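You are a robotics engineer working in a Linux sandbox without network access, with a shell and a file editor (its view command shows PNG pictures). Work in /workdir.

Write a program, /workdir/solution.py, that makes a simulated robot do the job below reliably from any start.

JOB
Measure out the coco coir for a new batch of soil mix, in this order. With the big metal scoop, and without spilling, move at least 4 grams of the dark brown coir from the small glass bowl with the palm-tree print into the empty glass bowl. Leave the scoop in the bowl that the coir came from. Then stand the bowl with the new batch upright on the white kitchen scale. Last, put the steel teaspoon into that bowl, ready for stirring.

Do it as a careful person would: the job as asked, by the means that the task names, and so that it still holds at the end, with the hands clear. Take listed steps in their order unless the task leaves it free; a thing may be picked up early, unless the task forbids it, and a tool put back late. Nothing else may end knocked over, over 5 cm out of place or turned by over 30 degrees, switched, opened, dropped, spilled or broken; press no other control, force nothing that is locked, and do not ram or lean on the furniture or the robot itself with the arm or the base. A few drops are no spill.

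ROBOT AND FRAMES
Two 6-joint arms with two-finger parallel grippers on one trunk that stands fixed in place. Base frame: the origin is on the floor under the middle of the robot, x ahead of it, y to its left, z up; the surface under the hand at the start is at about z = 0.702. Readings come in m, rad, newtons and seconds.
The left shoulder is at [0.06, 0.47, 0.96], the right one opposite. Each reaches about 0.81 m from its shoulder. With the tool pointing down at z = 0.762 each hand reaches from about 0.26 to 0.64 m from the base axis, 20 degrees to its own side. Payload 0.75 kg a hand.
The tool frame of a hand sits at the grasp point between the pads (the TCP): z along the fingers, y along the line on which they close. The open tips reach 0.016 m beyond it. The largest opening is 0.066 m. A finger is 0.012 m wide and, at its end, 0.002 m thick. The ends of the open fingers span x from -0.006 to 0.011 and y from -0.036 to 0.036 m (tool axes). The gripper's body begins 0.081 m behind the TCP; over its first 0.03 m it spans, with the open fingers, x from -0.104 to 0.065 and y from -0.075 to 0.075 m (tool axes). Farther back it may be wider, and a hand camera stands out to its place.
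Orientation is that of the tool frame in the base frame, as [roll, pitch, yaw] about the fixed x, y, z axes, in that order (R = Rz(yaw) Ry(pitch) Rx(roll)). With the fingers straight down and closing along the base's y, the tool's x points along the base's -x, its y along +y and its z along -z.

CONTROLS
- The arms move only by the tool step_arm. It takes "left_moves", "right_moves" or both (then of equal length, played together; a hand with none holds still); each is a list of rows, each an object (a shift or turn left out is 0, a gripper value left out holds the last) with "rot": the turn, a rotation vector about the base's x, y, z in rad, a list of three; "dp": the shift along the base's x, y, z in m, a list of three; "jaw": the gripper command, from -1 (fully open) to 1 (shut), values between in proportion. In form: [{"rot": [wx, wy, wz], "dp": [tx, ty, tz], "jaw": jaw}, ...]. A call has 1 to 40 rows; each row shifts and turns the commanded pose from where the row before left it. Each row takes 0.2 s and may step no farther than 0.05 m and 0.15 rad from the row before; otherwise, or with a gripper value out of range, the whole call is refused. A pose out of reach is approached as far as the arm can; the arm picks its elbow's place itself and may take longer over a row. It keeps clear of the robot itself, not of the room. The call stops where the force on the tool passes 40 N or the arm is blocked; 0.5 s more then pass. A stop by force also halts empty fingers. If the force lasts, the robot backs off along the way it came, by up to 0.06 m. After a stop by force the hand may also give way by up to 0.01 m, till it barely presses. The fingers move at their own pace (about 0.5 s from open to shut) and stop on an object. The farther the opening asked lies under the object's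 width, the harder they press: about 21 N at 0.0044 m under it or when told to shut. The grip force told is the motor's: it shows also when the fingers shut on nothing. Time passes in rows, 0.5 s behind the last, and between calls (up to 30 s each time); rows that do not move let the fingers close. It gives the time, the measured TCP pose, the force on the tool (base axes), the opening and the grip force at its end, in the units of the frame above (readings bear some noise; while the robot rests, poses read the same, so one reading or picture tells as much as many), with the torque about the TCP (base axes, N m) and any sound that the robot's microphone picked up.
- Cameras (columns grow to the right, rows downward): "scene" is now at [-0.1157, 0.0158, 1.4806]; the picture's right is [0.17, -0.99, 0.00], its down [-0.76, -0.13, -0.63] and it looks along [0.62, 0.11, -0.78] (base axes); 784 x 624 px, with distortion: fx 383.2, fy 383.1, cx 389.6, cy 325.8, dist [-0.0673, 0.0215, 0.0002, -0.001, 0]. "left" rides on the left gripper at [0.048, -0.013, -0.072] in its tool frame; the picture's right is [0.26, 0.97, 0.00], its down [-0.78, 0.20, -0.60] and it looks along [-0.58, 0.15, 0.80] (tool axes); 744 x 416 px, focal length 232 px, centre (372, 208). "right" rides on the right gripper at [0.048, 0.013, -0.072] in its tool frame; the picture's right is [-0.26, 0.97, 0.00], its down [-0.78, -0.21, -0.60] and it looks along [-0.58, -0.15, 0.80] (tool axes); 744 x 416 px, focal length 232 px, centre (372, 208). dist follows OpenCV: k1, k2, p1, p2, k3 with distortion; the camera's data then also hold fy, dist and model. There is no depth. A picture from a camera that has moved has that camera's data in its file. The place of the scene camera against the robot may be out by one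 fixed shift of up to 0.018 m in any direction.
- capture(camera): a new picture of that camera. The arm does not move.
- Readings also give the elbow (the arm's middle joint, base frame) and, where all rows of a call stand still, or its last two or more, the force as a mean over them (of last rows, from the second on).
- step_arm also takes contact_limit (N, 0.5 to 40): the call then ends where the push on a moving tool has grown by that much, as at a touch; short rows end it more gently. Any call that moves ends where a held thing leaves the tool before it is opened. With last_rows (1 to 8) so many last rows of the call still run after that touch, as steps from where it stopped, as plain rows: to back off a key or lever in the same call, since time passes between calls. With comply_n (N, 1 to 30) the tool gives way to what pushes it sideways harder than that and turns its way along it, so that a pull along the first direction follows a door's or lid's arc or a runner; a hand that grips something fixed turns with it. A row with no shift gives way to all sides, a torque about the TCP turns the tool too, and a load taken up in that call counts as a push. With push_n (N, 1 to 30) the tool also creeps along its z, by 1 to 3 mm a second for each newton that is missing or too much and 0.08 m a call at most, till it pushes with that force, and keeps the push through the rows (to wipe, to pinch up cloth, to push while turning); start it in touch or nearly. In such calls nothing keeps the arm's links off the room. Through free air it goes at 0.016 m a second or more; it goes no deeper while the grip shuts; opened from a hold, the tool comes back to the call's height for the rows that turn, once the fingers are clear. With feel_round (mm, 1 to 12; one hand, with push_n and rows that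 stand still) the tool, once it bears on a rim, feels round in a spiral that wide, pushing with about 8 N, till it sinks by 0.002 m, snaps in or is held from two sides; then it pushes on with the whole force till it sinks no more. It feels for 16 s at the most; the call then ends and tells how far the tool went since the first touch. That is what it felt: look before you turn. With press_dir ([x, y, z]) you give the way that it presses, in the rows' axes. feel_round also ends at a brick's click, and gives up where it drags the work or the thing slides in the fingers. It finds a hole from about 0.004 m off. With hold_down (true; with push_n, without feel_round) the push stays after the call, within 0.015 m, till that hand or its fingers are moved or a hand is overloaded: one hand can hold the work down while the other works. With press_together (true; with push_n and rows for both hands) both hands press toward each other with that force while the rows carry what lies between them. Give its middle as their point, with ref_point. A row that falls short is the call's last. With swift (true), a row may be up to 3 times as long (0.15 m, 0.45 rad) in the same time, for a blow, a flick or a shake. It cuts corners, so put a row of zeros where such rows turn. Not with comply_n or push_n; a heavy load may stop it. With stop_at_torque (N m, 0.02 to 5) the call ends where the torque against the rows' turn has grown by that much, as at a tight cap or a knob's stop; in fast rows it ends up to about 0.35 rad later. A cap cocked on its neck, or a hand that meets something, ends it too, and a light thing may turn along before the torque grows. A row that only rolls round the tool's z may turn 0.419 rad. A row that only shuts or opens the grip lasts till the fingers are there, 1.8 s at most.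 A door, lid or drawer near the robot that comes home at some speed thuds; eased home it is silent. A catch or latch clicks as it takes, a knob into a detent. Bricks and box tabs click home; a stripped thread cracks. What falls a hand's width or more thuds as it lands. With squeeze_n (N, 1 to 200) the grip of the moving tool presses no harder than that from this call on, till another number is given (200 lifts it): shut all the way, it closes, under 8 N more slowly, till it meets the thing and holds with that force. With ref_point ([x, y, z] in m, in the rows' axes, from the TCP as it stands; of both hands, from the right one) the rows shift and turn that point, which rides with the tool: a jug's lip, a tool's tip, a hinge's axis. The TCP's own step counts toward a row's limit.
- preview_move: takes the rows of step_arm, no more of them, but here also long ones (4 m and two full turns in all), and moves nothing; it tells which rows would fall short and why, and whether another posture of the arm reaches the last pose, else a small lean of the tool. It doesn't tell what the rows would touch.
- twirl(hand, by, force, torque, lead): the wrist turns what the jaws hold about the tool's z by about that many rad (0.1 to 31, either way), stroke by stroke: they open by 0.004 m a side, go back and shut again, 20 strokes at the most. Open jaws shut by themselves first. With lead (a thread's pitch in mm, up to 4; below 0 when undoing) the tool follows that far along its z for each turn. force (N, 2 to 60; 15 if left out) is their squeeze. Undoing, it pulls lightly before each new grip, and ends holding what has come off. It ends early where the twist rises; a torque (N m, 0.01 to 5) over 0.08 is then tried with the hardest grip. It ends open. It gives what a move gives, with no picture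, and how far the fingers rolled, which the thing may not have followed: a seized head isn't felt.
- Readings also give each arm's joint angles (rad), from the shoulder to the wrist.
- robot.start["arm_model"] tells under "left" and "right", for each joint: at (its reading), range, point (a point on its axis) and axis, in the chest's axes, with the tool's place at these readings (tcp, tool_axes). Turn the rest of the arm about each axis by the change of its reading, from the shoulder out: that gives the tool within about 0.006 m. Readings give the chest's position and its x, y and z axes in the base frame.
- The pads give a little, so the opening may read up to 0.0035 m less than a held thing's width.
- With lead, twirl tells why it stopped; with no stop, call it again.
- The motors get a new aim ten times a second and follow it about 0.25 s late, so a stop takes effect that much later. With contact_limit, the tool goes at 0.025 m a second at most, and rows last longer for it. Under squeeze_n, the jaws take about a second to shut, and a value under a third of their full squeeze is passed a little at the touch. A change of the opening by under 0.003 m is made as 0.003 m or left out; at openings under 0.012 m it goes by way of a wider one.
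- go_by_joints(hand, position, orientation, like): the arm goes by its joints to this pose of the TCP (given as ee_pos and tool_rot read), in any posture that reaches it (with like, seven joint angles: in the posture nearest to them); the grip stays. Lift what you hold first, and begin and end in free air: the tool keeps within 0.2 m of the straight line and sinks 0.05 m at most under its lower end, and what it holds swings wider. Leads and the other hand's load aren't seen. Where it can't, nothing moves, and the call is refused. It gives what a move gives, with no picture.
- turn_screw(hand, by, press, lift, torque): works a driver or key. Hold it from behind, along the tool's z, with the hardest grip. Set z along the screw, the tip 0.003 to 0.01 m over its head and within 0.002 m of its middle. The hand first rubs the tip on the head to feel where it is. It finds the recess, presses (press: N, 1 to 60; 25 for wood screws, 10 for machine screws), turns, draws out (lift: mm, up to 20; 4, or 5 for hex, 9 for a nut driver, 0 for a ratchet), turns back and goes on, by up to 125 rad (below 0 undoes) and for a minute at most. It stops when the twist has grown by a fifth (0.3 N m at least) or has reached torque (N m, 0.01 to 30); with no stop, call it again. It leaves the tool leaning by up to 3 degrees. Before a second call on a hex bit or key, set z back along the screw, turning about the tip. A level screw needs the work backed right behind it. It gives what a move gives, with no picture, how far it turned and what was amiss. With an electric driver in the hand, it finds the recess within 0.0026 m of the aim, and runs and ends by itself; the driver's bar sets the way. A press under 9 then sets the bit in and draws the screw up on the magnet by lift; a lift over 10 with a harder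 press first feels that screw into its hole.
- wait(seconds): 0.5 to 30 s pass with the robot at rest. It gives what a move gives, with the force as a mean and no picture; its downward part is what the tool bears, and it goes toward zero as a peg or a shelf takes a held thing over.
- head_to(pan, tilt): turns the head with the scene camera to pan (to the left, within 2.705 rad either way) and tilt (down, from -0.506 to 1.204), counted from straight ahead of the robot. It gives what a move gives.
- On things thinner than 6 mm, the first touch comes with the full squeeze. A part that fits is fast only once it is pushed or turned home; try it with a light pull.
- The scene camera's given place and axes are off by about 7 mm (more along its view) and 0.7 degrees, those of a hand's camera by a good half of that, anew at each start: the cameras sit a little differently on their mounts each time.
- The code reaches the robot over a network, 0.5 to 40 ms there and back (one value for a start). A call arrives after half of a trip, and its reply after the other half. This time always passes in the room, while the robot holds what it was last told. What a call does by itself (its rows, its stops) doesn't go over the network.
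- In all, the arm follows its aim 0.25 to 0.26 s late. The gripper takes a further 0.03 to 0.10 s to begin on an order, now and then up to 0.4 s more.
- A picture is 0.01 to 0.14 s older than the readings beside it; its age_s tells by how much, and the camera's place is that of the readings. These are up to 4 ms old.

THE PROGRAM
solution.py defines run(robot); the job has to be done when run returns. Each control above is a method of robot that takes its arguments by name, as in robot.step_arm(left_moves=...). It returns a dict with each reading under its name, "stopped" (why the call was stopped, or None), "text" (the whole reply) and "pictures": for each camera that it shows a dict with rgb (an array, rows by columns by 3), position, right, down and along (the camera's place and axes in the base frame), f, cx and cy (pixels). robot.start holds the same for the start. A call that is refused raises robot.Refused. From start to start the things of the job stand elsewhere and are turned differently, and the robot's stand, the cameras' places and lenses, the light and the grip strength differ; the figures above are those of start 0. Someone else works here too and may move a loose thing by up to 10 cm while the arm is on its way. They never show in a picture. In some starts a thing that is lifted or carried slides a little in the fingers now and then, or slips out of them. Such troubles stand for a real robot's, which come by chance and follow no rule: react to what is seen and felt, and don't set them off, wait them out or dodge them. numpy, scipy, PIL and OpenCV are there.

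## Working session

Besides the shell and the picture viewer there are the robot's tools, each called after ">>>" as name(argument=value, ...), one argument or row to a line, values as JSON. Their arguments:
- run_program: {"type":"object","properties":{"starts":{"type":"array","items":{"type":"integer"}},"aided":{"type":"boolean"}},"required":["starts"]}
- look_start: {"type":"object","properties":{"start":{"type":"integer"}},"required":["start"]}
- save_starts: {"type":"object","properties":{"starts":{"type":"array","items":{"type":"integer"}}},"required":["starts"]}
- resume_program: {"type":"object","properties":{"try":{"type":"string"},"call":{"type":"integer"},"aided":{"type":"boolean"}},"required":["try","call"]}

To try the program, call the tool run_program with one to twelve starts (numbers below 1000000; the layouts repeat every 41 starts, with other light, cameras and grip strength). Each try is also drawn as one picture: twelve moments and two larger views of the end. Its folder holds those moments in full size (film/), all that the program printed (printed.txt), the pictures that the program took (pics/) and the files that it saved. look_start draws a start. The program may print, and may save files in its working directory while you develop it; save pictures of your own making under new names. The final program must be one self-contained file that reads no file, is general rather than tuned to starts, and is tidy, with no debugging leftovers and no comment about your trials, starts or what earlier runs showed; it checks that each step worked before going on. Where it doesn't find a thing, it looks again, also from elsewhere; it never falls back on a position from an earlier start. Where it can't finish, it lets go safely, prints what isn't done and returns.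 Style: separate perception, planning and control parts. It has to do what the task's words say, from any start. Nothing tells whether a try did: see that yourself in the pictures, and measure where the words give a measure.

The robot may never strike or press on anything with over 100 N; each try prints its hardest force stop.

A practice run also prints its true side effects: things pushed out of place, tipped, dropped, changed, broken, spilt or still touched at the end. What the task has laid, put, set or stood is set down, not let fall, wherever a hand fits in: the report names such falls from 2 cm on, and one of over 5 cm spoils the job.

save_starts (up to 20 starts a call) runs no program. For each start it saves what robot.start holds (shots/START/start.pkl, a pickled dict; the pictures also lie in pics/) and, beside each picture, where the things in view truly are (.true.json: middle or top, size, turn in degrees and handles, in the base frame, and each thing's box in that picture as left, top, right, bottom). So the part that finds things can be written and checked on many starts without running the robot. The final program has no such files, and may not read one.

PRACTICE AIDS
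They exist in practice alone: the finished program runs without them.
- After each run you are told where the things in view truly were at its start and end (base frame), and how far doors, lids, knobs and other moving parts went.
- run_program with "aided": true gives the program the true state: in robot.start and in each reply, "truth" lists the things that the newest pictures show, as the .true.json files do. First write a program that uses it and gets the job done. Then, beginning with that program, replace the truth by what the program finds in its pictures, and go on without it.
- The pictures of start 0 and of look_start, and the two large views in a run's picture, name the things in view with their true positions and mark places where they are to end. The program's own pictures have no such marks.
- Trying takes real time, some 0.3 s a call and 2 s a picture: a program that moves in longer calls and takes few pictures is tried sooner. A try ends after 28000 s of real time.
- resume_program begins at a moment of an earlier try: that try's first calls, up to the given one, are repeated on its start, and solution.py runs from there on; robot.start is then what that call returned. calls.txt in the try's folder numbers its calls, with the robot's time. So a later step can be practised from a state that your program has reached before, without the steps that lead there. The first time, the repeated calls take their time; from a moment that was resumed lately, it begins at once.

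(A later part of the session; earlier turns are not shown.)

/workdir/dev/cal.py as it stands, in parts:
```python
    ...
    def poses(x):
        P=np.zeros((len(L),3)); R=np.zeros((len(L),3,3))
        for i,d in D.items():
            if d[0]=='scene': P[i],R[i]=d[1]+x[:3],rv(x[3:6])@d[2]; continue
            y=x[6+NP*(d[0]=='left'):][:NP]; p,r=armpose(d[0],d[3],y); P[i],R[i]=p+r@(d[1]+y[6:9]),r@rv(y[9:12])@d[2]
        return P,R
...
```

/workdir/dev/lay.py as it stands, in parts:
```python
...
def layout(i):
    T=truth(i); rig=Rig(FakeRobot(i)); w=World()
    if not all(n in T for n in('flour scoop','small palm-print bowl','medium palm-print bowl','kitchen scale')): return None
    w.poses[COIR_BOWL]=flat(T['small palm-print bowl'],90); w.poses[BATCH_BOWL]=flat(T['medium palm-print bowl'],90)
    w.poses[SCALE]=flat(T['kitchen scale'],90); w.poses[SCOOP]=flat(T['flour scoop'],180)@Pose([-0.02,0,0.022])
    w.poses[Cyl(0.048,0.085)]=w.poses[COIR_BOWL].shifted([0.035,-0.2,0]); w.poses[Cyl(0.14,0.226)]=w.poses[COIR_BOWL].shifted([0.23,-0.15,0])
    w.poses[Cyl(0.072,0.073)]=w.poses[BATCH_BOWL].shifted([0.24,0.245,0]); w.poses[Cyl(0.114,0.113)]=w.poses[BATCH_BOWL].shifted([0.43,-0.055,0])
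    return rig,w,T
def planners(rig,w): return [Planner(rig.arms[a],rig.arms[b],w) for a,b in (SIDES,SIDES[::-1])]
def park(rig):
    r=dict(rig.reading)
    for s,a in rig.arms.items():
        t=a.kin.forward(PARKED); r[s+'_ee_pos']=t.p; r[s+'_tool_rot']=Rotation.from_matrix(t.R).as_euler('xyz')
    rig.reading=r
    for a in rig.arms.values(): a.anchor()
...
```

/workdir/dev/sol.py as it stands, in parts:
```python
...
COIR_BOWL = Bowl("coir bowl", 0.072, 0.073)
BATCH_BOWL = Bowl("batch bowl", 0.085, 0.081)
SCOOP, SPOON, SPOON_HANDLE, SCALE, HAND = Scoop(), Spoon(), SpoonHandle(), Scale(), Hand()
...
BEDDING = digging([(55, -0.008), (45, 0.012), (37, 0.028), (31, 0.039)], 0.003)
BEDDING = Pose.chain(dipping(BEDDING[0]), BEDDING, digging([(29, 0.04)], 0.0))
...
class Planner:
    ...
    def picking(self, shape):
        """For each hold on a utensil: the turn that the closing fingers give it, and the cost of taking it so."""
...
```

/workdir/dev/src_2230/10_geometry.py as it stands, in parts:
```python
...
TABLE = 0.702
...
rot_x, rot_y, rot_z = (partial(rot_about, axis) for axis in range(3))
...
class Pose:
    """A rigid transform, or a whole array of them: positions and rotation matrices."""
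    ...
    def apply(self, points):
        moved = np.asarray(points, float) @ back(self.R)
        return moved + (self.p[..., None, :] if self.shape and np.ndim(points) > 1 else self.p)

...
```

View /workdir/runs/054_start454/film.png

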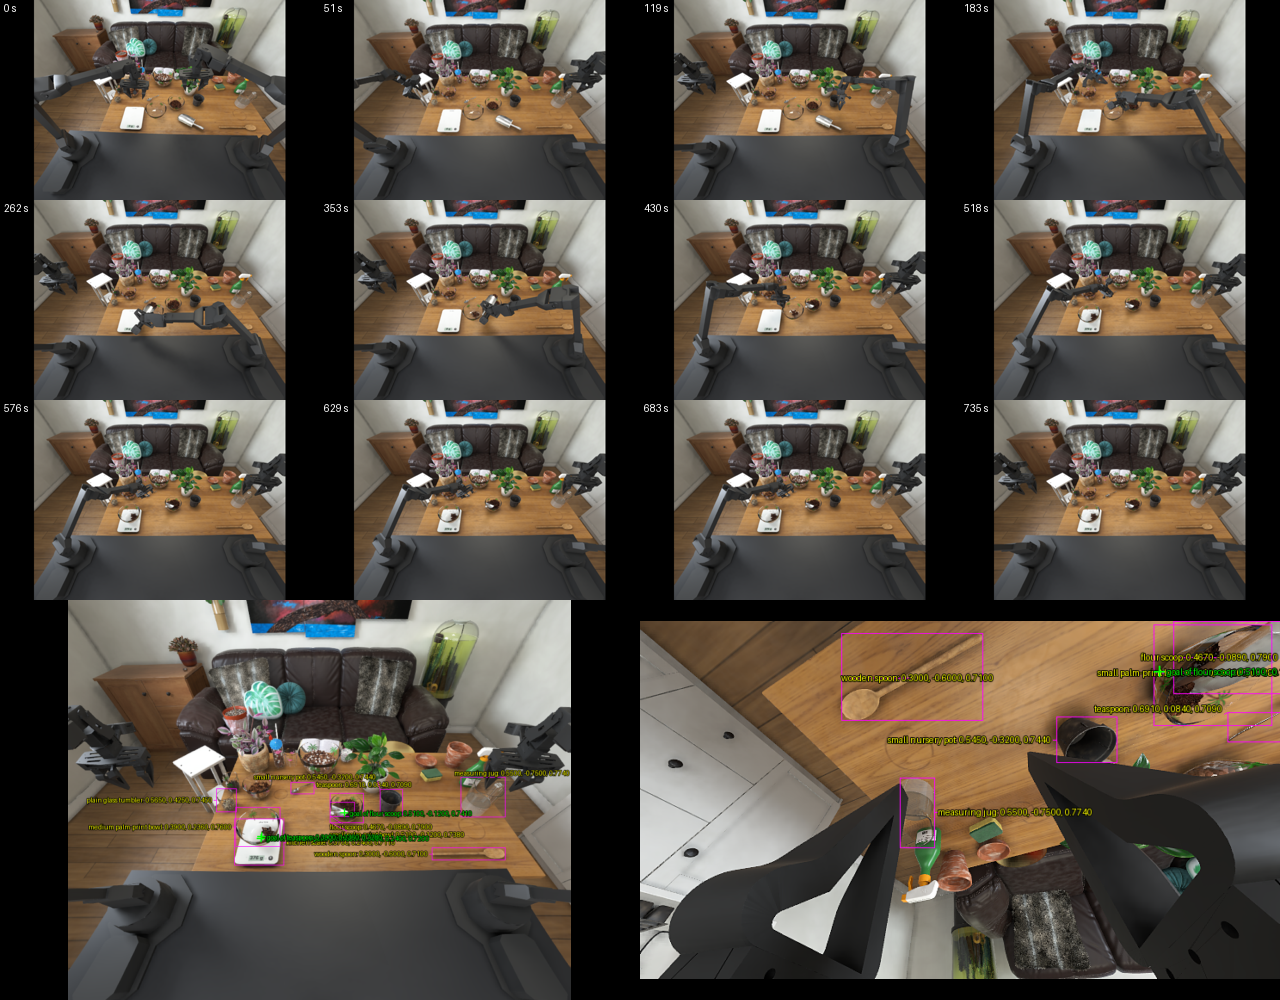

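```bash
cd /workdir && cat src/60_job.py; cat dev/lay.py dev/fresh.py
```

```text
# =============================================================================
# The job
# =============================================================================

SIGHT = {SCOOP: 0.24, SPOON: 0.22, COIR_BOWL: 0.25, BATCH_BOWL: 0.27, SCALE: 0.32}
GRIPPED = {SCOOP: (0.009, 0.026), BATCH_BOWL: (0.001, 0.012), SPOON: (0.001, 0.012)}
GRAMS_ASKED = 4.0
SURPLUS = 1.22
NUDGE = 0.009
MOST_LEEWAY = 0.008
LOOSE_TURN = 0.45
MOST_RETAKES = 5
ROUNDS = 16


class Worker:
    """One arm with its planner: it travels, looks, grips, carries and lets go."""

    def __init__(self, rig, side, other_side, world):
        self.rig, self.arm, self.world = rig, rig.arms[side], world
        self.plan = Planner(self.arm, rig.arms[other_side], world)
        self.mate = self.held = self.hold = self.meant_hold = self.origin = None

    def park(self):
        if self.held is None and np.abs(self.arm.target() - PARKED).max() > 0.25:
            self.arm.glide(self.plan.route(PARKED))

    def travel(self, tool):
        """Go to a pose by a free way."""
        self.mate.park()
        load = None if self.held is None else carried(self.held, self.hold)
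        self.arm.glide(self.plan.route(self.arm.inverse(tool), load, (self.held,)))
        self.note_load()

    def slide(self, tools, step=0.012, turn=0.07, **options):
        """Go straight from pose to pose."""
        self.mate.park()
        path = self.arm.inverse(in_steps(Pose.chain(self.arm.forward(self.arm.target()), tools), step, turn))
        if self.arm.room(path[1:]).min() < -0.1 or np.abs(np.diff(path, axis=0)).max() > 0.8:
            raise Trouble(f"the {self.arm.side} arm can't follow its way")
        self.arm.follow(path[1:], **options)
        self.note_load()

    def carry(self, poses, step=0.012, turn=0.07):
        self.slide(poses @ self.hold, step, turn)

    def grips(self):
        """Whether the fingers stand as far apart as the held thing is thick."""
        by_wall = self.held is SCOOP and self.hold.p[0] > 0
        least, most = (-1, 0.008) if by_wall else GRIPPED[self.held]
        return least <= self.arm.opening() <= most

    def note_load(self):
        if self.held is not None:
            self.world.poses[self.held] = self.arm.pose() @ self.hold.inv()
            if not self.grips():
                raise Trouble(f"the {self.held.name} isn't in the fingers")

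    def look(self, slack=0.002):
        """A picture by the hand's camera; with little slack, what it shows is placed as this hand sees it."""
        view = self.rig.look(self.arm.side)
        view.slack[:2] = slack
        return view

    def release(self):
        shape, self.held = self.held, None
        self.arm.grip(0.8 * GAPE)
        self.slide(closing_in(shape, self.arm.forward(self.arm.target()))[0])

    def withdraw(self):
        """After a mishap: let go of what isn't gripped any more, and rise clear of the work."""
        if self.held is not None:
            self.world.poses[self.held] = self.arm.pose() @ self.hold.inv()
            if not self.grips():
                self.world.lost_at.setdefault(self.held, self.world.poses[self.held])
                self.held = None
        if self.held is None and self.arm.opening() < 0.7 * GAPE:
            self.arm.grip(GAPE)
        tool = self.arm.pose()
        lowest = tool.p if self.held is None else (tool @ self.hold.inv()).apply(self.held.MIDDLE)
        if lowest[2] < TABLE + 0.12 and self.held is not BATCH_BOWL:
            clear = tool if self.held else tool.shifted(-0.02 * tool.R[:, 2])
            self.slide(Pose.chain(clear, clear.shifted(UP * min(TABLE + 0.13 - lowest[2], 0.08))))
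            self.arm.settle()

    def put_back(self):
        """Set the held thing down where it was taken from."""
        self.travel(self.origin.shifted(UP * 0.04) @ self.hold)
        self.carry(self.origin, 0.005)
        self.release()


class Job:
    """The steps in their order. Each looks first, tells whether its result is there, and else works toward it."""

    def __init__(self, robot):
        self.rig, self.world = Rig(robot), World()
        self.poses = self.world.poses
        self.right, self.left = self.workers = [Worker(self.rig, *sides, self.world) for sides in (SIDES, SIDES[::-1])]
        self.right.mate, self.left.mate = self.left, self.right
        self.sweeps = self.loads = 0
        self.retakes = {SCOOP: 0, SPOON: 0}

    # ---- Looking

    def sweep(self):
        """Pictures of the whole table by the free hands and the head; each time from other places."""
        postures = SURVEY_POSTURES + np.array([0.12, -0.1, 0, 0, 0, 0.5]) * np.sin(2.0 * self.sweeps)
        self.sweeps += 1
        views = []
        for worker in self.workers:
            worker.mate.park()
            for joints in postures[worker.plan.tightness(postures, FULL_OPENING, None, ())[0] > 0.02]:
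                if not worker.held:
                    worker.arm.glide(worker.plan.route(joints), 0.045, 0.14)
                    views.append(worker.look())
            worker.park()
        return views + [self.rig.look("scene")]

    def survey(self):
        """Look over the table from many sides, calibrate by that, and find the things."""
        for arm in self.rig.arms.values():
            arm.glide([PARKED], 0.045, 0.14)
        self.rig.aim_head(0.0, 0.85)
        views = self.sweep()
        calibrate(self.rig, views)
        self.poses.clear()
        for shape in (SCALE, BATCH_BOWL, COIR_BOWL, SCOOP, SPOON):
            pose = find(shape, self.poses, views)
            if pose is None:
                raise Trouble(f"the {shape.name} can't be found")
            self.poses[shape] = pose
        self.world.clutter = Clutter(self.poses, views)
        return True

    def observe(self, shape, farther=0.0, toward=None, earlier=()):
        """A picture of a thing by a free hand's camera, from another side than the earlier ones."""
        points, eyes = self.poses[shape].apply(shape.outline(UP)[0][::4]), [view.pose.p for view in earlier]
        options = [(*worker.plan.view(points, SIGHT[shape] + farther, toward, eyes), worker)
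                   for worker in self.workers if not worker.held]
        best, = cheapest(np.array([option[0] for option in options]), "no camera can get a view")
        _, tool, worker = options[best]
        worker.travel(tool)
        if worker.arm.opening() < FULL_OPENING - 0.005:
            worker.arm.grip(FULL_OPENING)
        return worker.look()

    def note(self, shape, views):
        """Note where the pictures show a resting thing. Tells whether they show it."""
        pose = locate(shape, self.poses, views)
        if pose is not None:
            self.poses[shape] = pose
        return pose is not None

    def search(self, shape):
        """Look for a lost thing all over the table."""
        pose = find(shape, self.poses, self.sweep())
        if pose is not None:
            self.poses[shape] = pose

    def inspect(self, shape):
        """Look at a resting thing from close by; from farther off and then all over the table if it isn't found."""
        views = []
        for farther in (0.0, 0.0, 0.08, 0.08, 0.15, 0.15):
            views.append(self.observe(shape, farther, earlier=views))
            if len(views) > 1:
                latest = views[-3:] + [self.rig.look("scene")]
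                if self.note(shape, latest):
                    return latest
        self.search(shape)
        raise Trouble(f"the {shape.name} isn't where it was last seen")

    def stayed(self, shape, views):
        """Whether a thing is about where it was last seen."""
        before = self.poses[shape]
        if not self.note(shape, views):
            self.inspect(shape)
        after = self.poses[shape]
        return before.gap(after)[0] < 0.012 and before.R[:, 0] @ after.R[:, 0] > np.cos(0.2)

    def check_hold(self, worker, target):
        """Measure how the held thing sits in the fingers. Returns pictures of the target beside it."""
        shape, pose = worker.held, self.poses[worker.held]
        aside = np.cross(UP, pose.R[:, 0]) if shape is SCOOP else np.zeros(3)
        aside *= np.sign(aside @ (pose.p - worker.mate.arm.kin.shoulder))
        sides = []
        for _ in range(2):
            for thing, toward in ((shape, aside - UP), (target, None)):
                with suppress(NoWay):
                    sides.append(self.observe(thing, toward=toward, earlier=sides))
            worker.mate.park()
            views = sides + [worker.look(0.0005), self.rig.look("scene")]
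            pose = worker.arm.pose() @ worker.hold.inv()
            pose = pose if shape is SPOON else in_hand(shape, pose, worker.arm.pose(), views)
            if pose:
                break
        else:
            raise Trouble(f"the {shape.name} isn't seen in the hand")
        before, worker.hold = worker.hold, pose.inv() @ worker.arm.pose()
        worker.note_load()
        if shape is SCOOP:
            if before.gap(worker.hold)[1] > LOOSE_TURN and self.retakes[SCOOP] < MOST_RETAKES:
                self.rest_scoop()
            for view in views:
                view.hide(pose.apply(shape.hull))
        return views

    def laid_in(self, shape, bowl):
        """Whether a utensil lies in the bowl. One that fell in is taken up and laid anew, if a few tries do it."""
        pose = self.poses[shape]
        if not holds_tip(bowl, self.poses[bowl], shape, pose):
            return False
        fall = (self.world.lost_at.get(shape, pose).apply(shape.MIDDLE) - pose.apply(shape.MIDDLE))[2]
        self.retakes[shape] += fall > 0.02
        return fall <= 0.02 or self.retakes[shape] > MOST_RETAKES

    def grams_in_batch(self):
        view = self.observe(BATCH_BOWL)
        view.hide(self.poses[SCOOP].apply(SCOOP.hull))
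        self.stayed(BATCH_BOWL, [view, self.rig.look("scene")])
        return coir_grams(self.poses[BATCH_BOWL], view)

    # ---- Handling

    def grasp(self, worker, shape, hold, askew=Pose()):
        """Close in on a thing and grip it, unless it has been moved meanwhile."""
        gape = gape_for(askew)
        ahead = np.array([NUDGE * (shape is SCOOP and on_neck(hold)), 0, 0])
        landing = askew @ hold.shifted(-ahead)
        self.world.failed_grips.append(self.poses[shape] @ askew @ hold)
        worker.arm.grip(gape)
        worker.travel(closing_in(shape, self.poses[shape] @ landing, gape)[0])
        hovering = worker.arm.target()
        stayed = self.stayed(shape, [worker.look(0.0003), self.rig.look("scene")])
        if not stayed or (hovering != worker.arm.target()).any():
            raise Trouble(f"the {shape.name} isn't where it was")
        course = closing_in(shape, self.poses[shape] @ landing, gape)
        worker.slide(course[1])
        worker.arm.settle()
        worker.slide(course[2], 0.008, contact_limit=36)
        if ahead.any():
            worker.arm.grip(0.7 * gape)
            worker.slide(course[2].shifted(self.poses[shape].R @ ahead * 1.3), 0.006)
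        worker.arm.grip(0.0)
        worker.origin = self.poses[shape] @ askew
        worker.held, worker.hold, worker.meant_hold = shape, worker.origin.inv() @ worker.arm.pose(), hold
        worker.note_load()
        self.world.failed_grips.pop()
        self.world.lost_at.pop(shape, None)

    def take(self, workers, shape, use_of):
        """Pick up a utensil with a hold that serves for its use, or else lay it where such a hold can be had."""
        side, hold, askew, way = plan_pick([worker.plan for worker in workers], shape, use_of)
        worker = self.workers[SIDES.index(side)]
        self.grasp(worker, shape, hold, askew)
        if way is None:
            worker.slide(worker.plan.rising(carried(shape, worker.hold), (shape, worker.mate.arm)))
        else:
            worker.carry(way[1:-1])
            worker.arm.settle()
            worker.carry(way[-1], 0.008)
            worker.release()

    def line_up(self, worker, target, approach):
        """Approach a target till it and the hold are seen to be as planned. Returns the rest of the way."""
        self.note(target, self.check_hold(worker, target))
        for _ in range(4):
            way = approach()
            hold, way = worker.hold, self.poses[target].inv() @ way
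            if self.stayed(target, self.check_hold(worker, target)) and hold.gap(worker.hold)[1] < 0.12:
                way = self.poses[target] @ way
                worker.carry(way[0], 0.008, 0.04)
                worker.arm.settle()
                return way[1:]
        raise Trouble(f"the {worker.held.name} can't be lined up with the {target.name}")

    def poise(self, ways_of):
        """Bring the scoop to the start of its best way at a bowl; once it has been in one, it is kept level."""
        worker = self.right
        ways, cost = ways_of(worker.hold)
        if self.world.scoop_over_bowls() and worker.origin.p[2] > TABLE + 0.04:
            ferry, way = worker.plan.joining(ways, cost, worker.hold)
            worker.carry(ferry, 0.008, 0.04)
        else:
            way = ways[cheapest(cost, "the scoop can't be brought over the bowl")]
            worker.travel(way[0] @ worker.hold)
        return way

    def move_load(self):
        """One stroke through the coir, one pour, and back over the coir bowl."""
        worker = self.right
        stroke = self.line_up(worker, COIR_BOWL, partial(self.poise, worker.plan.strokes))
        dip, dig, rise = stroke[:5], stroke[5:11], stroke[11:]
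        worker.carry(dip, 0.01, 0.07)
        worker.origin = dig[-1]
        worker.carry(Pose.chain(dig, rise), 0.005, 0.04)
        pour = self.line_up(worker, BATCH_BOWL, partial(self.poise, worker.plan.pours))
        poised = self.poses[SCOOP]
        self.loads += 1
        worker.carry(pour, 0.006, 0.05)
        self.rig.robot.wait(seconds=1.0)
        worker.carry(Pose.chain(pour[::-1], poised), 0.012, 0.1)
        self.check_hold(worker, BATCH_BOWL)
        self.poise(worker.plan.beddings)

    def lay_scoop(self, next_hold=None):
        """Lay the held scoop into the coir bowl."""
        worker = self.right
        beddings = partial(worker.plan.beddings, next_hold=next_hold)
        worker.carry(self.line_up(worker, COIR_BOWL, partial(self.poise, beddings)), 0.007, 0.06)
        worker.release()

    def rest_scoop(self):
        """A scoop that swings in the fingers would catch on the rims: leave it in the bowl that it hangs over."""
        worker = self.right
        for bowl in (COIR_BOWL, BATCH_BOWL):
            if np.linalg.norm((self.poses[SCOOP].apply(SCOOP.LOAD) - self.poses[bowl].p)[:2]) < bowl.radius:
                self.retakes[SCOOP] += 1
                worker.carry(worker.plan.sinking(bowl, worker.hold), 0.006, 0.06)
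                worker.release()
                raise Trouble("the scoop has come loose in the fingers")

    def bring_bowl(self):
        """Carry the batch bowl, upright, to just over the scale's pan."""
        worker, held = self.left, self.poses[BATCH_BOWL]
        upright = Pose(held.p, rot_z(bearing(held.R[:, 0])))
        ways, cost = worker.plan.bowl_ways(BATCH_BOWL, upright, worker.hold, self.poses[SCALE].apply(SCALE.PAN))
        way = ways[cheapest(cost, "the batch bowl can't be brought to the scale")]
        worker.carry(way[1:-1])
        return way[-2:]

    def bring_spoon(self, worker):
        ways, cost = worker.plan.spoon_ways(worker.hold)
        way = ways[cheapest(cost, "the teaspoon can't be brought into the batch bowl")]
        worker.travel(way[0] @ worker.hold)
        return way

    # ---- The steps

    def fill(self):
        aside = np.linalg.norm((self.poses[SCOOP].apply(SCOOP.LOAD) - self.poses[BATCH_BOWL].p)[:2])
        if self.loads and aside > BATCH_BOWL.radius and self.grams_in_batch() > GRAMS_ASKED * SURPLUS:
            return True
        if not self.right.held:
            self.inspect(SCOOP)
            self.take([self.right], SCOOP, Planner.scoop_use)
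        if self.right.held:
            try:
                self.move_load()
            except NoWay:
                self.lay_scoop(self.right.meant_hold)
        return False

    def leave_scoop(self):
        worker = self.right
        if not worker.held:
            self.note(COIR_BOWL, self.inspect(SCOOP))
            if self.laid_in(SCOOP, COIR_BOWL):
                return True
            self.take([worker], SCOOP, Planner.scoop_use)
        if worker.held:
            self.lay_scoop()
        return False

    def weigh(self):
        worker = self.left
        if not worker.held:
            self.stayed(SCALE, self.inspect(BATCH_BOWL))
            pan = self.poses[SCALE].apply(SCALE.PAN)
            if np.linalg.norm(self.poses[BATCH_BOWL].p - pan) < 0.025:
                return True
            self.grasp(worker, BATCH_BOWL, worker.plan.bowl_grip(BATCH_BOWL, pan))
            worker.carry(worker.origin.shifted(UP * 0.045), 0.008)
            worker.arm.settle()
        standing = self.line_up(worker, SCALE, self.bring_bowl)[-1]
        worker.carry(standing.shifted(UP * -0.008), 0.004)
        worker.release()
        return False

    def add_spoon(self):
        if not any(worker.held for worker in self.workers):
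            self.note(BATCH_BOWL, self.inspect(SPOON))
            if self.laid_in(SPOON, BATCH_BOWL):
                return True
            self.take(self.workers, SPOON, Planner.spoon_use)
        for worker in self.workers:
            if worker.held:
                worker.carry(self.line_up(worker, BATCH_BOWL, partial(self.bring_spoon, worker)), 0.008)
                worker.release()
        return False

    def attempt(self, action):
        """The action's result, or the trouble that it ran into."""
        try:
            return action()
        except (Trouble, self.rig.robot.Refused) as trouble:
            return trouble

    def achieve(self, step):
        """Work at a step till its result is seen. Returns what kept it from being done, if anything."""
        problem, self.world.leeway = "its result isn't seen", 0.0
        for _ in range(ROUNDS):
            outcome = self.attempt(step)
            if outcome is True:
                return None
            if isinstance(outcome, NoWay):
                self.world.leeway = min(self.world.leeway + 0.002, MOST_LEEWAY)
            if outcome:
                problem = outcome
                print(f"Setback: {problem}.")
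                for worker in self.workers:
                    self.attempt(worker.withdraw)
        return problem

    def work(self):
        steps = [("finding the things", self.survey), ("moving the coir into the empty bowl", self.fill),
                 ("leaving the scoop in the coir bowl", self.leave_scoop),
                 ("standing the batch on the scale", self.weigh), ("putting the teaspoon in", self.add_spoon)]
        for k, (_, step) in enumerate(steps):
            problem = self.achieve(step)
            if problem:
                print(f"Stopped, since {problem}. Not done: {'; '.join(name for name, _ in steps[k:])}.")
                break
        if self.right.held is SCOOP and self.world.scoop_over_bowls():
            self.attempt(self.lay_scoop)
        for worker in self.workers:
            if worker.held:
                self.attempt(worker.put_back)
            self.attempt(worker.park)


def run(robot):
    Job(robot).work()
import sys,json,pickle; sys.path.insert(0,'/workdir/dev')
from sol import *
class Cyl:
    def __init__(s,r,h): s.r=r; s.h=h
    def distance(s,p):
        a=np.hypot(p[...,0],p[...,1])-s.r; b=p[...,2]-s.h
        return np.hypot(np.maximum(a,0),np.maximum(b,0))+np.minimum(np.maximum(a,b),0)
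def truth(i):
    T={}
    for c in ['scene','left','right']:
        for t in json.load(open(f'/workdir/shots/{i}/pics/000_{c}.true.json'))['things']: T.setdefault(t['name'],t)
    return T
def flat(t,dyaw=0): return Pose(np.r_[t['centre'][:2],TABLE],rot_z(np.radians(t['yaw']+dyaw)))
class FakeRobot:
    def __init__(s,i): s.start=pickle.load(open(f'/workdir/shots/{i}/start.pkl','rb'))
def layout(i):
    T=truth(i); rig=Rig(FakeRobot(i)); w=World()
    if not all(n in T for n in('flour scoop','small palm-print bowl','medium palm-print bowl','kitchen scale')): return None
    w.poses[COIR_BOWL]=flat(T['small palm-print bowl'],90); w.poses[BATCH_BOWL]=flat(T['medium palm-print bowl'],90)
    w.poses[SCALE]=flat(T['kitchen scale'],90); w.poses[SCOOP]=flat(T['flour scoop'],180)@Pose([-0.02,0,0.022])
    w.poses[Cyl(0.048,0.085)]=w.poses[COIR_BOWL].shifted([0.035,-0.2,0]); w.poses[Cyl(0.14,0.226)]=w.poses[COIR_BOWL].shifted([0.23,-0.15,0])
    w.poses[Cyl(0.072,0.073)]=w.poses[BATCH_BOWL].shifted([0.24,0.245,0]); w.poses[Cyl(0.114,0.113)]=w.poses[BATCH_BOWL].shifted([0.43,-0.055,0])
    return rig,w,T
def planners(rig,w): return [Planner(rig.arms[a],rig.arms[b],w) for a,b in (SIDES,SIDES[::-1])]
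def park(rig):
    r=dict(rig.reading)
    for s,a in rig.arms.items():
        t=a.kin.forward(PARKED); r[s+'_ee_pos']=t.p; r[s+'_tool_rot']=Rotation.from_matrix(t.R).as_euler('xyz')
    rig.reading=r
    for a in rig.arms.values(): a.anchor()
def angles(h):
    z=h.R[:,2]; return f"lean {np.degrees(np.arcsin(z[0])):3.0f} roll {np.degrees(np.arctan2(z[1],-z[2])):3.0f} flip {int(h.R[0,0]<0)}"
# start the whole program afresh from a resumed moment
_run2=run
def run(robot):
    r=dict(robot.wait(seconds=0.5)); pics={}
    for c in ('scene','left','right'): pics.update(robot.capture(camera=c)['pictures'])
    base=_pk.load(open('/workdir/shots/8/start.pkl','rb')); base.pop('truth',None); base.update(r); base['pictures']=pics
    class W:
        start=base; Refused=robot.Refused
        def __getattr__(s,n): return getattr(robot,n)
    _run2(W())
```

```bash
cd /workdir && cat src/15_shapes.py | sed -n 1,260p; cat dev/y2.py
```

```text
# =============================================================================
# Shapes
#
# Each tells how far points lie from it, gives balls (x, y, z, radius) that cover it, and its outline
# as an eye sees it: points, their tangents, and the side on which the picture shows more of its CUE.
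# =============================================================================

def balls(points, radius):
    points = np.reshape(points, (-1, 3))
    return np.c_[points, np.broadcast_to(radius, len(points))]


def block(low, high, radius):
    """Balls that fill a box."""
    axes = [np.linspace(a + radius, b - radius, int((b - a - 2 * radius) / (1.5 * radius)) + 2)
            for a, b in zip(low, high)]
    return balls(np.column_stack(combinations(*axes)), radius)


def placed(pose, cover):
    return balls(pose.apply(cover[:, :3]), cover[:, 3])


def ball_distance(points, cover):
    nearest = np.full(points.shape[:-1], np.inf)
    for *middle, radius in cover:
        nearest = np.minimum(nearest, np.linalg.norm(points - middle, axis=-1) - radius)
    return nearest


def box_distance(points, low, high):
    beyond = np.maximum(np.asarray(low) - points, points - np.asarray(high))
    return np.linalg.norm(np.maximum(beyond, 0), axis=-1) + np.minimum(beyond.max(-1), 0)


def ring(radius, height, count):
    return heading(np.arange(count) * 2 * np.pi / count) * radius + UP * height


def contour(corners, count):
    """Points at even steps along a line that has the thing on its left, with tangents and inward directions."""
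    length = np.r_[0, np.cumsum(np.linalg.norm(np.diff(corners, axis=0), axis=1))]
    ends = np.column_stack([np.interp(np.linspace(0, length[-1], count + 1), length, c) for c in np.transpose(corners)])
    tangents = unit(np.diff(ends, axis=0))
    return np.array([(ends[1:] + ends[:-1]) / 2, tangents, np.cross(UP, tangents)])


def edge_line(stations):
    """The upper edge of a utensil, from its rear end round its tip and back."""
    return np.r_[stations[:, :3] * [1, -1, 1], stations[::-1, :3]]


class Bowl:
    """A round glass bowl; its frame lies under the middle of its foot."""

    WALL, FLOOR, REACH = 0.0035, 0.006, 0.09
    CUE, EDGES = "dark", {"dark": 1.0}

    def __init__(self, name, radius, height):
        self.name, self.radius, self.height = name, radius, height
        self.MIDDLE = UP * height * 0.7
        self.radii = radius * np.array([0.55, 0.76, 0.86, 0.945, 1.0])
        self.levels = height * np.array([0.0, 0.27, 0.48, 0.685, 1.0])
        self.hull = np.concatenate([ring(r, z, 24) for r, z in zip(self.radii, self.levels)])
        self.balls = balls(self.hull, 0.0)
        r, z = np.meshgrid(np.arange(300) / 1000, np.arange(300) / 1000, indexing="ij")
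        outer = np.interp(z, self.levels, self.radii)
        glass = (z <= height) & (r <= outer) & ((r >= outer - self.WALL) | (z <= self.FLOOR))
        self.table = ndimage.distance_transform_edt(~glass) / 1000

    def distance(self, points):
        r, z = np.hypot(points[..., 0], points[..., 1]), points[..., 2]
        return self.table[tuple(np.clip(v * 1000 + 0.5, 0, 299).astype(int) for v in (r, z))]

    def covers(self, point):
        return np.hypot(*point[:2]) < 0.7 * self.radius

    def outline(self, eye):
        """The rim; the glass under it looks dark."""
        outward = ring(1.0, 0.0, 96)
        wall = -UP - 0.18 * outward
        facing = (np.cross(np.cross(UP, outward), wall) * (eye - UP * self.height - self.radius * outward)).sum(1) < 0
        points = outward * (self.radius - np.where(facing, 0.003, 0.0))[:, None] + UP * self.height
        return points, np.cross(UP, outward), wall

    def lift(self, points, gap):
        """How far the points have to rise to lie that gap clear of the bowl."""
        r = np.hypot(points[..., 0], points[..., 1])
        inside = np.interp(r + self.WALL + gap, self.radii, self.levels)
        surface = np.where(r < self.radius + gap, np.maximum(inside, self.FLOOR), 0.0)
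        return (surface + gap - points[..., 2]).max(-1)


class Scoop:
    """The scoop; its frame lies where the handle meets the pan, x to the tip, z up."""

    name = "scoop"
    # Along the pan: x, half its width, the height of its rim and that of its keel.
    STATIONS = np.array([[0, 35.5, 10.5, -22.5], [40, 37.4, 10.7, -23.3], [70, 37.6, 10.0, -24.0],
                         [86, 37.3, 6.6, -24.0], [105, 35.6, -1.3, -23.3], [114, 31.0, -5.5, -22.5],
                         [121, 24.8, -9.2, -21.5], [128, 13.0, -16.0, -20.0], [131, 0.5, -18.9, -19.0]]) / 1000
    TIP = np.array([0.131, 0.0, -0.019])
    MIDDLE = np.array([0.02, 0.0, 0.0])
    LOAD = np.array([0.105, 0.0, -0.005])
    GRIP = np.array([-0.025, 0.0, 0.0])
    # Along the handle: x and its radius.
    HANDLE = np.array([[-91, 0], [-89.5, 5], [-86, 8], [-80, 9.8], [-68, 10.5], [-50, 9.3], [-35, 7.9], [-20, 7.5],
                       [-5, 8]]) / 1000
    LYING = Pose([0, 0, 0.0225])
    FACE = np.r_[np.column_stack(combinations(np.linspace(0.02, 0.1, 6), [-0.015, 0, 0.015], [-0.01])),
                 np.linspace([-0.08, 0, 0], [-0.05, 0, 0], 3)]
    REACH, CUE, EDGES = 0.14, "grey", {"grey": 1.0, "dark": 0.6}

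    def __init__(self):
        stations = np.r_[np.arange(0, 0.12, 0.004), np.arange(0.12, 0.131, 0.002), 0.131]
        self.hull = np.concatenate([self.section(x, 13) for x in stations])
        self.handle_balls = balls(np.linspace([-0.08, 0, 0], [-0.01, 0, 0], 6), 0.01)
        self.balls = np.r_[balls([self.section(x, 7) for x in np.linspace(0, 0.13, 9)], 0.0), self.handle_balls]
        rim = edge_line(self.STATIONS)
        self.rim = np.concatenate([contour(rim, 72), contour(rim[[-1, 0]], 18)], 1)
        self.handle = contour(edge_line(np.c_[self.HANDLE[::-1] * [1, -1], 0 * self.HANDLE[:, 0]]), 40)

    def outline(self, eye):
        """The pan's rim, and the handle's sides as they face the eye."""
        return np.concatenate([self.rim, self.handle @ rot_x(np.arctan2(-eye[1], eye[2])).T], 1)

    def section(self, x, count):
        """Points across the pan, from rim to rim."""
        width, rim, keel = (np.interp(x, self.STATIONS[:, 0], column) for column in self.STATIONS.T[1:])
        radius = (width**2 + (rim - keel)**2) / (2 * (rim - keel))
        angle = np.linspace(-1, 1, count) * np.arctan2(width, radius - rim + keel)
        return np.c_[np.full(count, x), radius * np.sin(angle), keel + radius * (1 - np.cos(angle))]

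    def distance(self, points):
        return np.minimum(box_distance(points, [0, -0.037, -0.024], [0.13, 0.037, 0.011]),
                          box_distance(points, [-0.09, -0.008, -0.008], [0, 0.008, 0.008]))


class Spoon:
    """The teaspoon; its frame lies on the table under its middle, x to its bowl."""

    name = "teaspoon"
    # Along it: x, half its width, the height of its edge and that of its underside.
    STATIONS = np.array([[-70, 1.5, 2, 0], [-65, 4, 2.5, 0.5], [-45, 3.7, 5, 3], [-18, 2.8, 9, 7], [10, 2, 13, 11],
                         [23, 2.5, 13, 11], [29, 8, 11, 6], [37, 13, 9.5, 1.5], [47, 14.5, 8.5, 0],
                         [58, 12, 8, 1], [66, 7, 8, 4], [70, 1, 8, 7]]) / 1000
    MIDDLE = np.array([0.0, 0.0, 0.007])
    BALANCE = np.array([0.012, 0.0, 0.007])
    GRIP = np.array([-0.005, 0.0, 0.01])
    LYING = Pose()
    TIP = np.array([0.07, 0.0, 0.007])
    FACE = STATIONS[1:-1, :3] * [1, 0, 1]
    REACH, CUE, EDGES = 0.08, "grey", {"grey": 1.0}

    def __init__(self):
        x = np.linspace(-0.07, 0.07, 57)
        width, edge, keel = (np.interp(x, self.STATIONS[:, 0], column) for column in self.STATIONS.T[1:])
        self.hull = np.r_[np.c_[x, width, edge], np.c_[x, -width, edge], np.c_[x, 0 * x, keel]]
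        self.balls = balls(self.hull[::4], 0.0)
        self.edge = contour(edge_line(self.STATIONS), 90)

    def outline(self, eye):
        return self.edge

    def underside(self, x):
        return np.interp(x, self.STATIONS[:, 0], self.STATIONS[:, 3])

    def distance(self, points):
        return box_distance(points, [-0.07, -0.012, 0], [0.07, 0.012, 0.013])


class SpoonHandle(Spoon):
    """What shows of the teaspoon in a bowl: its handle, darker than the ground."""

    CUE, EDGES = "dark", {"dark": 1.0, "grey": 1.0}

    def outline(self, eye):
        return self.edge[:, self.edge[0, :, 0] < 0.02]


class Scale:
    """The kitchen scale; its frame lies under its middle, x from the display to the pan."""

    name = "scale"
    HALF, CORNER = np.array([0.11, 0.085]), 0.016
    MIDDLE = np.array([0.0, 0.0, 0.018])
    PAN = np.array([0.018, 0.0, 0.018])
    FACE = np.column_stack(combinations(np.linspace(-0.1, 0.1, 6), np.linspace(-0.075, 0.075, 5), [0.018]))
    REACH, CUE, EDGES = 0.145, "grey", {"grey": 1.0}

    def __init__(self):
        turn = np.radians(np.r_[0:91:30, 90:181:30, 180:271:30, 270:361:30])
        middles = np.repeat([[1, 1], [-1, 1], [-1, -1], [1, -1]], 4, 0) * (self.HALF - self.CORNER)
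        corners = np.c_[middles, np.full(16, 0.017)] + self.CORNER * heading(turn)
        self.edge = contour(np.r_[corners, corners[:1]], 100)
        self.hull = np.r_[corners, corners * [1, 1, 0]]

    def outline(self, eye):
        """The upper edge; the lower one where the side faces the eye."""
        points, tangents, inward = self.edge
        return points - 0.013 * np.outer(((eye - points) * inward).sum(1) < 0, UP), tangents, inward

    def beside(self, points):
        """How far the points lie outside its edge, as seen from above."""
        return box_distance(points[..., :2], self.CORNER - self.HALF, self.HALF - self.CORNER) - self.CORNER

    def covers(self, point):
        return self.beside(point) < 0

    def distance(self, points):
        return box_distance(np.stack([self.beside(points), points[..., 2]], -1), [-1, -1], [0, self.PAN[2]])


class Hand:
    """The gripper, in the tool's frame."""

    # Along a finger: z, its radius there, and x of the two balls that cover it.
    FINGER = np.array([[12, 3, -3, 8], [3, 4.5, -2, 8], [-10, 6.5, -2, 10], [-25, 10, -2, 13],
                       [-45, 14, -3, 22], [-65, 18, -3, 22]]) / 1000
    BODY = np.r_[block([-0.04, -0.08, -0.14], [0.045, 0.08, -0.078], 0.022),
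                 block([-0.11, -0.027, -0.13], [-0.03, 0.027, -0.076], 0.018),
                 balls([[0.045, 0, -0.088]], 0.026), balls([[0, 0, -0.16], [0, 0, -0.2]], 0.045)]
    BULK = np.array([[0, 0, -0.03, 0.05], [0, 0.04, -0.1, 0.06], [0, -0.04, -0.1, 0.06],
                     [-0.07, 0, -0.1, 0.05], [0, 0, -0.18, 0.055]])

    def wedges(self, opening):
        """Corners whose hull covers each finger as the hand's own camera sees it."""
        cuts = [(0.017, 0.012, -0.007, 0.004), (-0.025, 0.022, -0.013, 0.017), (-0.064, 0.015, -0.02, 0.08)]
        corners = np.array([[x, y + opening / 2, z] for z, front, rear, thick in cuts
                            for x in (front, rear) for y in (-0.0005, thick)])
        return corners, corners * [1, -1, 1]

    def tips(self, opening):
        return np.column_stack(combinations([-0.006, 0.011], np.array([-1, 1]) * (opening / 2 + 0.002), [0.016]))

    def fingers(self, opening):
        return np.array([[x, side * (opening / 2 + radius), z, radius]
                         for side in (1, -1) for z, radius, *across in self.FINGER for x in across])


COIR_BOWL = Bowl("coir bowl", 0.072, 0.073)
BATCH_BOWL = Bowl("batch bowl", 0.085, 0.081)
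SCOOP, SPOON, SPOON_HANDLE, SCALE, HAND = Scoop(), Spoon(), SpoonHandle(), Scale(), Hand()
# which moved scoops can't be taken?
from lay import *
import sol,time
sh={'scoop':SCOOP}[sys.argv[1]]
rng=np.random.default_rng(int(sys.argv[2]))
for i in map(int,sys.argv[3:]):
    L=layout(i)
    if L is None: continue
    rig,w,T=L; park(rig); pl=planners(rig,w)[0]; P0=w.poses[sh]; out=[]
    for a in np.radians([120,150,180,210,240,270]):
      for dy in (-30,0,30):
        mid=P0.apply(sh.MIDDLE)+0.1*heading(a); R=rot_z(np.radians(dy))@P0.R; Q=Pose(mid-R@sh.MIDDLE,R)
        if w.distance(Q.apply(sh.hull),(sh,)).min()<0.003: continue
        w.poses[sh]=Q; r='X'
        for lee in (0,0.008):
            w.leeway=lee; c=pl.picking(sh)[1]
            if np.isfinite(c).any(): r='.' if lee==0 else 'l'; break
        out.append(r if r=='.' else f' {r}({mid[0]:.2f},{mid[1]:.2f},{np.degrees(bearing(R[:,0])):.0f})')
    print(i,P0.apply(sh.MIDDLE)[:2].round(2),round(np.degrees(bearing(P0.R[:,0]))),''.join(out),flush=True)
```

```bash
cd /workdir && cat src/20_control.py; cat dev/build.sh dev/ed.py
```

```text
# =============================================================================
# Control
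# =============================================================================

PARKED = np.array([-0.15, -0.35, 1.9, 0.0, 1.5, 0.0])
FULL_OPENING = 0.066
WOOD = np.array([1.0, 0.743, 0.49])


def white_balance(view):
    """Gains for red, green and blue with which the table shows in the usual colour of its wood."""
    colours = view.sample(view.rgb, Grid(0.22, 0.55, -0.4, 0.35, 0.005).points(TABLE)).reshape(-1, 3).astype(float)
    wood = colours[(colours[:, 0] > 1.5 * colours[:, 2]) & (colours[:, 0] > 60)]
    return np.clip(WOOD / np.median(wood / wood[:, :1], axis=0), 0.8, 1.25) if len(wood) > 200 else np.ones(3)


class Arm:
    """Moves one arm along paths of true joint angles.

    The true angles are the read ones plus offsets that calibration finds. The joints sag under
    the arm's weight and trail by their friction, so the command leads by that much.
    """

    PLAY = np.array([0.0022, 0.017, 0.0065, 0.002, 0.003, 0.0016])
    # The outstretched arm sags toward the shoulder's end, so its command stays short of it.
    SPARE = np.array([0.0, 0.028, 0.0, 0.0, 0.0, 0.0])

    def __init__(self, rig, side):
        self.rig, self.side = rig, side
        self.kin = Kinematics(side, rig.reading)
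        self.offsets = np.zeros(6)
        self.base_error = np.zeros(3)
        self.mount_error = np.zeros(6)
        self.way = np.zeros(6)
        self.anchor()
        self.camera = View(rig.reading["pictures"][side], side)
        self.camera.pose = self.read_pose().inv() @ self.camera.pose
        for wedge in HAND.wedges(FULL_OPENING):
            self.camera.hide(wedge)

    def read(self, name):
        return self.rig.reading[f"{self.side}_{name}"]

    def read_pose(self):
        return Pose(self.read("ee_pos"), Rotation.from_euler("xyz", self.read("tool_rot")).as_matrix())

    def read_joints(self):
        return self.kin.inverse(self.read_pose())

    def joints(self):
        return self.read_joints() + self.offsets

    def target(self):
        """The joint angles that were last asked for."""
        return self.goal + self.offsets

    def forward(self, q):
        return self.kin.forward(q).shifted(self.base_error)

    def pose(self):
        return self.forward(self.joints())

    def inverse(self, tool):
        return self.kin.inverse(tool.shifted(-self.base_error))

    def room(self, q):
        """How far the joints are from their ends, from a straight elbow and a straight wrist."""
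        read = q - self.offsets
        low = np.maximum(self.kin.low, [-np.inf, -np.inf, 0.55, -np.inf, 0.15, -np.inf])
        return np.minimum(read - low, self.kin.high + self.SPARE - read).min(-1)

    def bulk(self):
        """A few large balls that cover the whole arm."""
        elbow, wrist, tool = self.kin.links(self.joints())
        return np.r_[balls(np.linspace(self.kin.shoulder, elbow, 5), 0.07), balls(np.linspace(elbow, wrist, 7), 0.05),
                     placed(tool, HAND.BULK)]

    def cover(self, with_hand):
        """Balls that cover the arm closely."""
        elbow, wrist, tool = self.kin.links(self.joints())
        links = np.r_[balls(np.linspace(self.kin.shoulder, elbow, 8), 0.045),
                      balls(np.linspace(elbow, wrist, 10), 0.038)]
        return np.r_[links, placed(tool, np.r_[HAND.fingers(self.opening()), HAND.BODY])] if with_hand else links

    def opening(self):
        return self.read("opening")

    def command(self, q):
        """The pose to ask for so that the joints come to rest at these readings."""
        return self.kin.forward(q - self.kin.sag(q) + self.way * self.PLAY)

    def anchor(self):
        """Reckon from the present reading what pose the arm was last told."""
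        self.goal = self.read_joints()
        self.aim = self.command(self.goal)

    def _rows_to(self, read_goal):
        self.way = np.clip(self.way + (read_goal - self.goal) / 0.004, -1, 1)
        self.goal = read_goal
        aim = self.command(read_goal)
        distance, angle = self.aim.gap(aim)
        n = int(max(distance / 0.048, angle / 0.145)) + 1
        row = {"dp": ((aim.p - self.aim.p) / n).tolist(), "rot": (rot_log(aim.R @ self.aim.R.T) / n).tolist()}
        self.aim = aim
        return [dict(row) for _ in range(n)]

    def _send(self, rows, **options):
        for k in range(0, len(rows), 40):
            self.rig.reading = self.rig.robot.step_arm(**{f"{self.side}_moves": rows[k:k + 40]}, **options)
            stopped = self.rig.reading["stopped"] or ("out of reach" in self.rig.reading["text"] and "it fell short")
            if stopped:
                self.way = np.zeros(6)
                self.anchor()
                raise Trouble(f"the {self.side} arm stopped: {stopped}")

    def follow(self, path, **options):
        """Play the joint angles, one set to a row."""
        self._send([row for q in path for row in self._rows_to(q - self.offsets)], **options)

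    def glide(self, path, speed=0.035, turn=0.12):
        """Go straight in joint space from each set of joint angles to the next."""
        dense, here = [], self.target()
        for q in path:
            distance = self.forward(here).gap(self.forward(q))[0]
            n = int(max(distance / speed, np.abs(q - here).max() / turn)) + 1
            dense += [here + (q - here) * (k + 1) / n for k in range(n)]
            here = q
        self.follow(dense + [here])
        self.anchor()

    def settle(self):
        """Come to rest in free air, so that the next move makes up for what the last one missed."""
        self.rig.reading = self.rig.robot.wait(seconds=0.5)
        self.anchor()

    def grip(self, width, **options):
        """Move the fingers to an opening; zero shuts them on whatever lies between."""
        jaw = float(np.clip(1 - 2 * width / FULL_OPENING, -1, 1))
        self._send([{"jaw": jaw}, {"jaw": jaw}], **options)


class Rig:
    """The robot's two arms and three cameras."""

    def __init__(self, robot):
        self.robot = robot
        self.reading = robot.start
        self.arms = {side: Arm(self, side) for side in SIDES}
        self.scene_error = np.zeros(6)
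        self.gains = {name: white_balance(View(picture, name)) for name, picture in robot.start["pictures"].items()}

    def aim_head(self, pan, tilt):
        self.reading = self.robot.head_to(pan=pan, tilt=tilt)

    def look(self, name):
        """A new picture, with the camera's pose as calibration has it and the robot's own parts masked."""
        arm = self.arms.get(name)
        if arm:
            self.reading = self.robot.wait(seconds=0.5)
        view = View(self.robot.capture(camera=name)["pictures"][name], name)
        view.rgb = cv2.transform(view.rgb, np.diag(self.gains[name]))
        if arm:
            view.joints = arm.read_joints()
            view.mount = arm.kin.forward(view.joints).inv() @ view.pose
        self.place_camera(view)
        view.hide_robot(np.concatenate([other.cover(other is not arm) for other in self.arms.values()]))
        if arm:
            for wedge in HAND.wedges(arm.opening() + (0.012 if arm.opening() < 0.02 else 0)):
                view.hide((view.pose @ view.mount.inv()).apply(wedge))
        return view

    def place_camera(self, view):
        if view.name in SIDES:
            arm = self.arms[view.name]
            view.pose = arm.forward(view.joints + arm.offsets).nudged(arm.mount_error) @ view.mount
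        else:
            view.pose = view.mount.nudged(self.scene_error)
#!/bin/bash
# [REPLAY="run,n"] build.sh [experiment files]  -> solution.py ; also dev/sol.py for offline use
cd /workdir
R=None; [ -n "$REPLAY" ] && R="('${REPLAY%,*}',${REPLAY#*,})"
{ cat src/*.py dev/harness.py; echo "REPLAY=$R"; [ -n "$1" ] && cat "$@"; } > dev/sol.py
if [ -n "$1" ]; then cp dev/sol.py solution.py; else cat src/*.py > solution.py; fi
python3 -m py_compile solution.py
import re
G,S,C,K,P_,L,J=['/workdir/src/'+f for f in ('10_geometry.py','15_shapes.py','20_control.py','30_calibration.py','40_perception.py','50_planning.py','60_job.py')]
def sub(path,a,b,n=1):
    s=open(path).read(); assert s.count(a)>=1,(path,a); assert n==0 or s.count(a)==1,('many',a); open(path,'w').write(s.replace(a,b))
def between(path,a,b,new):
    s=open(path).read(); i=s.index(a); j=s.index(b,i) if b else len(s); open(path,'w').write(s[:i]+new+s[j:])
```

```bash
cd /workdir && export OMP_NUM_THREADS=1 OPENBLAS_NUM_THREADS=1 && cat > dev/z1.py <<'E'
from lay import *
rig,w,T=layout(3); park(rig); pls=planners(rig,w)
print({k:(np.round(v['centre'],3).tolist(),v.get('yaw')) for k,v in T.items()})
w.poses[BATCH_BOWL]=Pose(w.poses[SCALE].apply(SCALE.PAN))
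w.poses[SCOOP]=w.poses[COIR_BOWL]@Pose(R=rot_z(-0.5))@BEDDING[-1]
for yaw in (129,129+180):
  w.poses[SPOON]=Pose([0.691,0.084,TABLE],rot_z(np.radians(yaw)))
  for lee in (0,0.008):
    w.leeway=lee
    for pl in pls:
        a,c=pl.picking(SPOON)
        print(yaw,lee,pl.arm.side,np.isfinite(c).sum(),c.min())
# without the obstacles
for k in [k for k in w.poses if isinstance(k,Cyl)]: del w.poses[k]
for yaw in (129,309):
  w.poses[SPOON]=Pose([0.691,0.084,TABLE],rot_z(np.radians(yaw)))
  for pl in pls:
        a,c=pl.picking(SPOON)
        print('free',yaw,pl.arm.side,np.isfinite(c).sum(),c.min())
E
python3 dev/z1.py; grep -n "teaspoon" runs/054_start454/calls.txt | head; tail -30 runs/054_start454/calls.txt | cut -c1-200; sed -n 1,200p src/10_geometry.py | grep -n "class Kinematics" 
```

```text
349 682.1 s step_arm
350 683.1 s wait
351 683.1 s capture
352 683.1 s capture
353 686.6 s step_arm
354 687.6 s wait
355 689.5 s step_arm
356 690.5 s wait
357 690.5 s capture
358 697.7 s step_arm
359 698.7 s wait
360 698.7 s capture
361 698.7 s capture
362 701.8 s step_arm
363 702.8 s wait
364 702.8 s capture
365 709.1 s step_arm
366 710.1 s wait
367 710.1 s capture
368 710.2 s capture
369 713.5 s step_arm
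370 714.5 s wait
371 716.4 s step_arm
372 717.4 s wait
373 717.4 s capture
374 724.5 s step_arm
375 725.6 s wait
376 725.6 s capture
377 725.6 s capture
378 735.0 s step_arm
148:class Kinematics:Traceback (most recent call last):
  File "/workdir/dev/z1.py", line 3, in <module>
    print({k:(np.round(v['centre'],3).tolist(),v.get('yaw')) for k,v in T.items()})
                       ~^^^^^^^^^^
KeyError: 'centre'
```

```bash
cd /workdir && sed -n '/^class Kinematics/,/^class View/p' src/10_geometry.py; ls runs/054_start454/pics | tail -12
```

```text
class Kinematics:
    """One arm's six joints, from the shoulder out."""

    UPPER, FORE, HAND, CRANK = 0.3059, 0.3, 0.1997, 0.1974

    def __init__(self, side, start):
        model = start["arm_model"][side]
        limits = np.delete(np.array(model["range"]), 2, axis=0)
        self.low, self.high = limits.T
        self.shoulder = np.array(start["chest position"]) + model["point"][1]
        self.sign = 1 if side == "right" else -1

    def links(self, joints):
        """The elbow's place, the wrist's place and the tool's pose."""
        q = np.moveaxis(joints, -1, 0)
        waist = rot_z(self.sign * q[0])
        fore = waist @ rot_y(q[1] + q[2])
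        R = fore @ rot_z(self.sign * q[3]) @ rot_y(q[4]) @ rot_z(self.sign * q[5])
        elbow = self.shoulder + (waist @ rot_y(q[1] + self.CRANK))[..., 2] * self.UPPER
        wrist = elbow + fore[..., 2] * self.FORE
        return elbow, wrist, Pose(wrist + R[..., 2] * self.HAND, R)

    def forward(self, joints):
        return self.links(joints)[2]

    def sag(self, q):
        """How far the joints give under the arm's own weight."""
        level, steep = np.sin(q[1] + q[2]), np.cos(q[1] + q[2])
        return np.array([0.0, 0.0156 * np.sin(q[1] + self.CRANK) + 0.0114 * level, 0.0054 * level,
                         -0.0087 * level * np.sin(q[3]) * np.sin(q[4]),
                         0.0042 * (steep * np.sin(q[4]) + level * np.cos(q[3]) * np.cos(q[4])), 0.0])

    def inverse(self, tool):
        """Joint angles with the elbow up and the wrist's bend positive; the elbow is straight if out of reach."""
        d = tool.p - tool.R[..., 2] * self.HAND - self.shoulder
        span = np.clip(np.linalg.norm(d, axis=-1), 0.02, self.UPPER + self.FORE - 1e-6)
        rise = np.arctan2(np.hypot(d[..., 0], d[..., 1]), d[..., 2])
        upper = rise - np.arccos((self.UPPER**2 + span**2 - self.FORE**2) / (2 * self.UPPER * span))
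        fore = rise + np.arccos((self.FORE**2 + span**2 - self.UPPER**2) / (2 * self.FORE * span))
        M = back(rot_z(bearing(d)) @ rot_y(fore)) @ tool.R
        return np.stack([self.sign * bearing(d), upper - self.CRANK, fore - upper + self.CRANK,
                         self.sign * np.arctan2(M[..., 1, 2], M[..., 0, 2]),
                         np.arccos(np.clip(M[..., 2, 2], -1, 1)),
                         self.sign * np.arctan2(M[..., 2, 1], -M[..., 2, 0])], -1)


class View:
395_left.json
395_left.png
398_left.json
398_left.png
399_scene.json
399_scene.png
404_left.json
404_left.png
407_left.json
407_left.png
408_scene.json
408_scene.png
```

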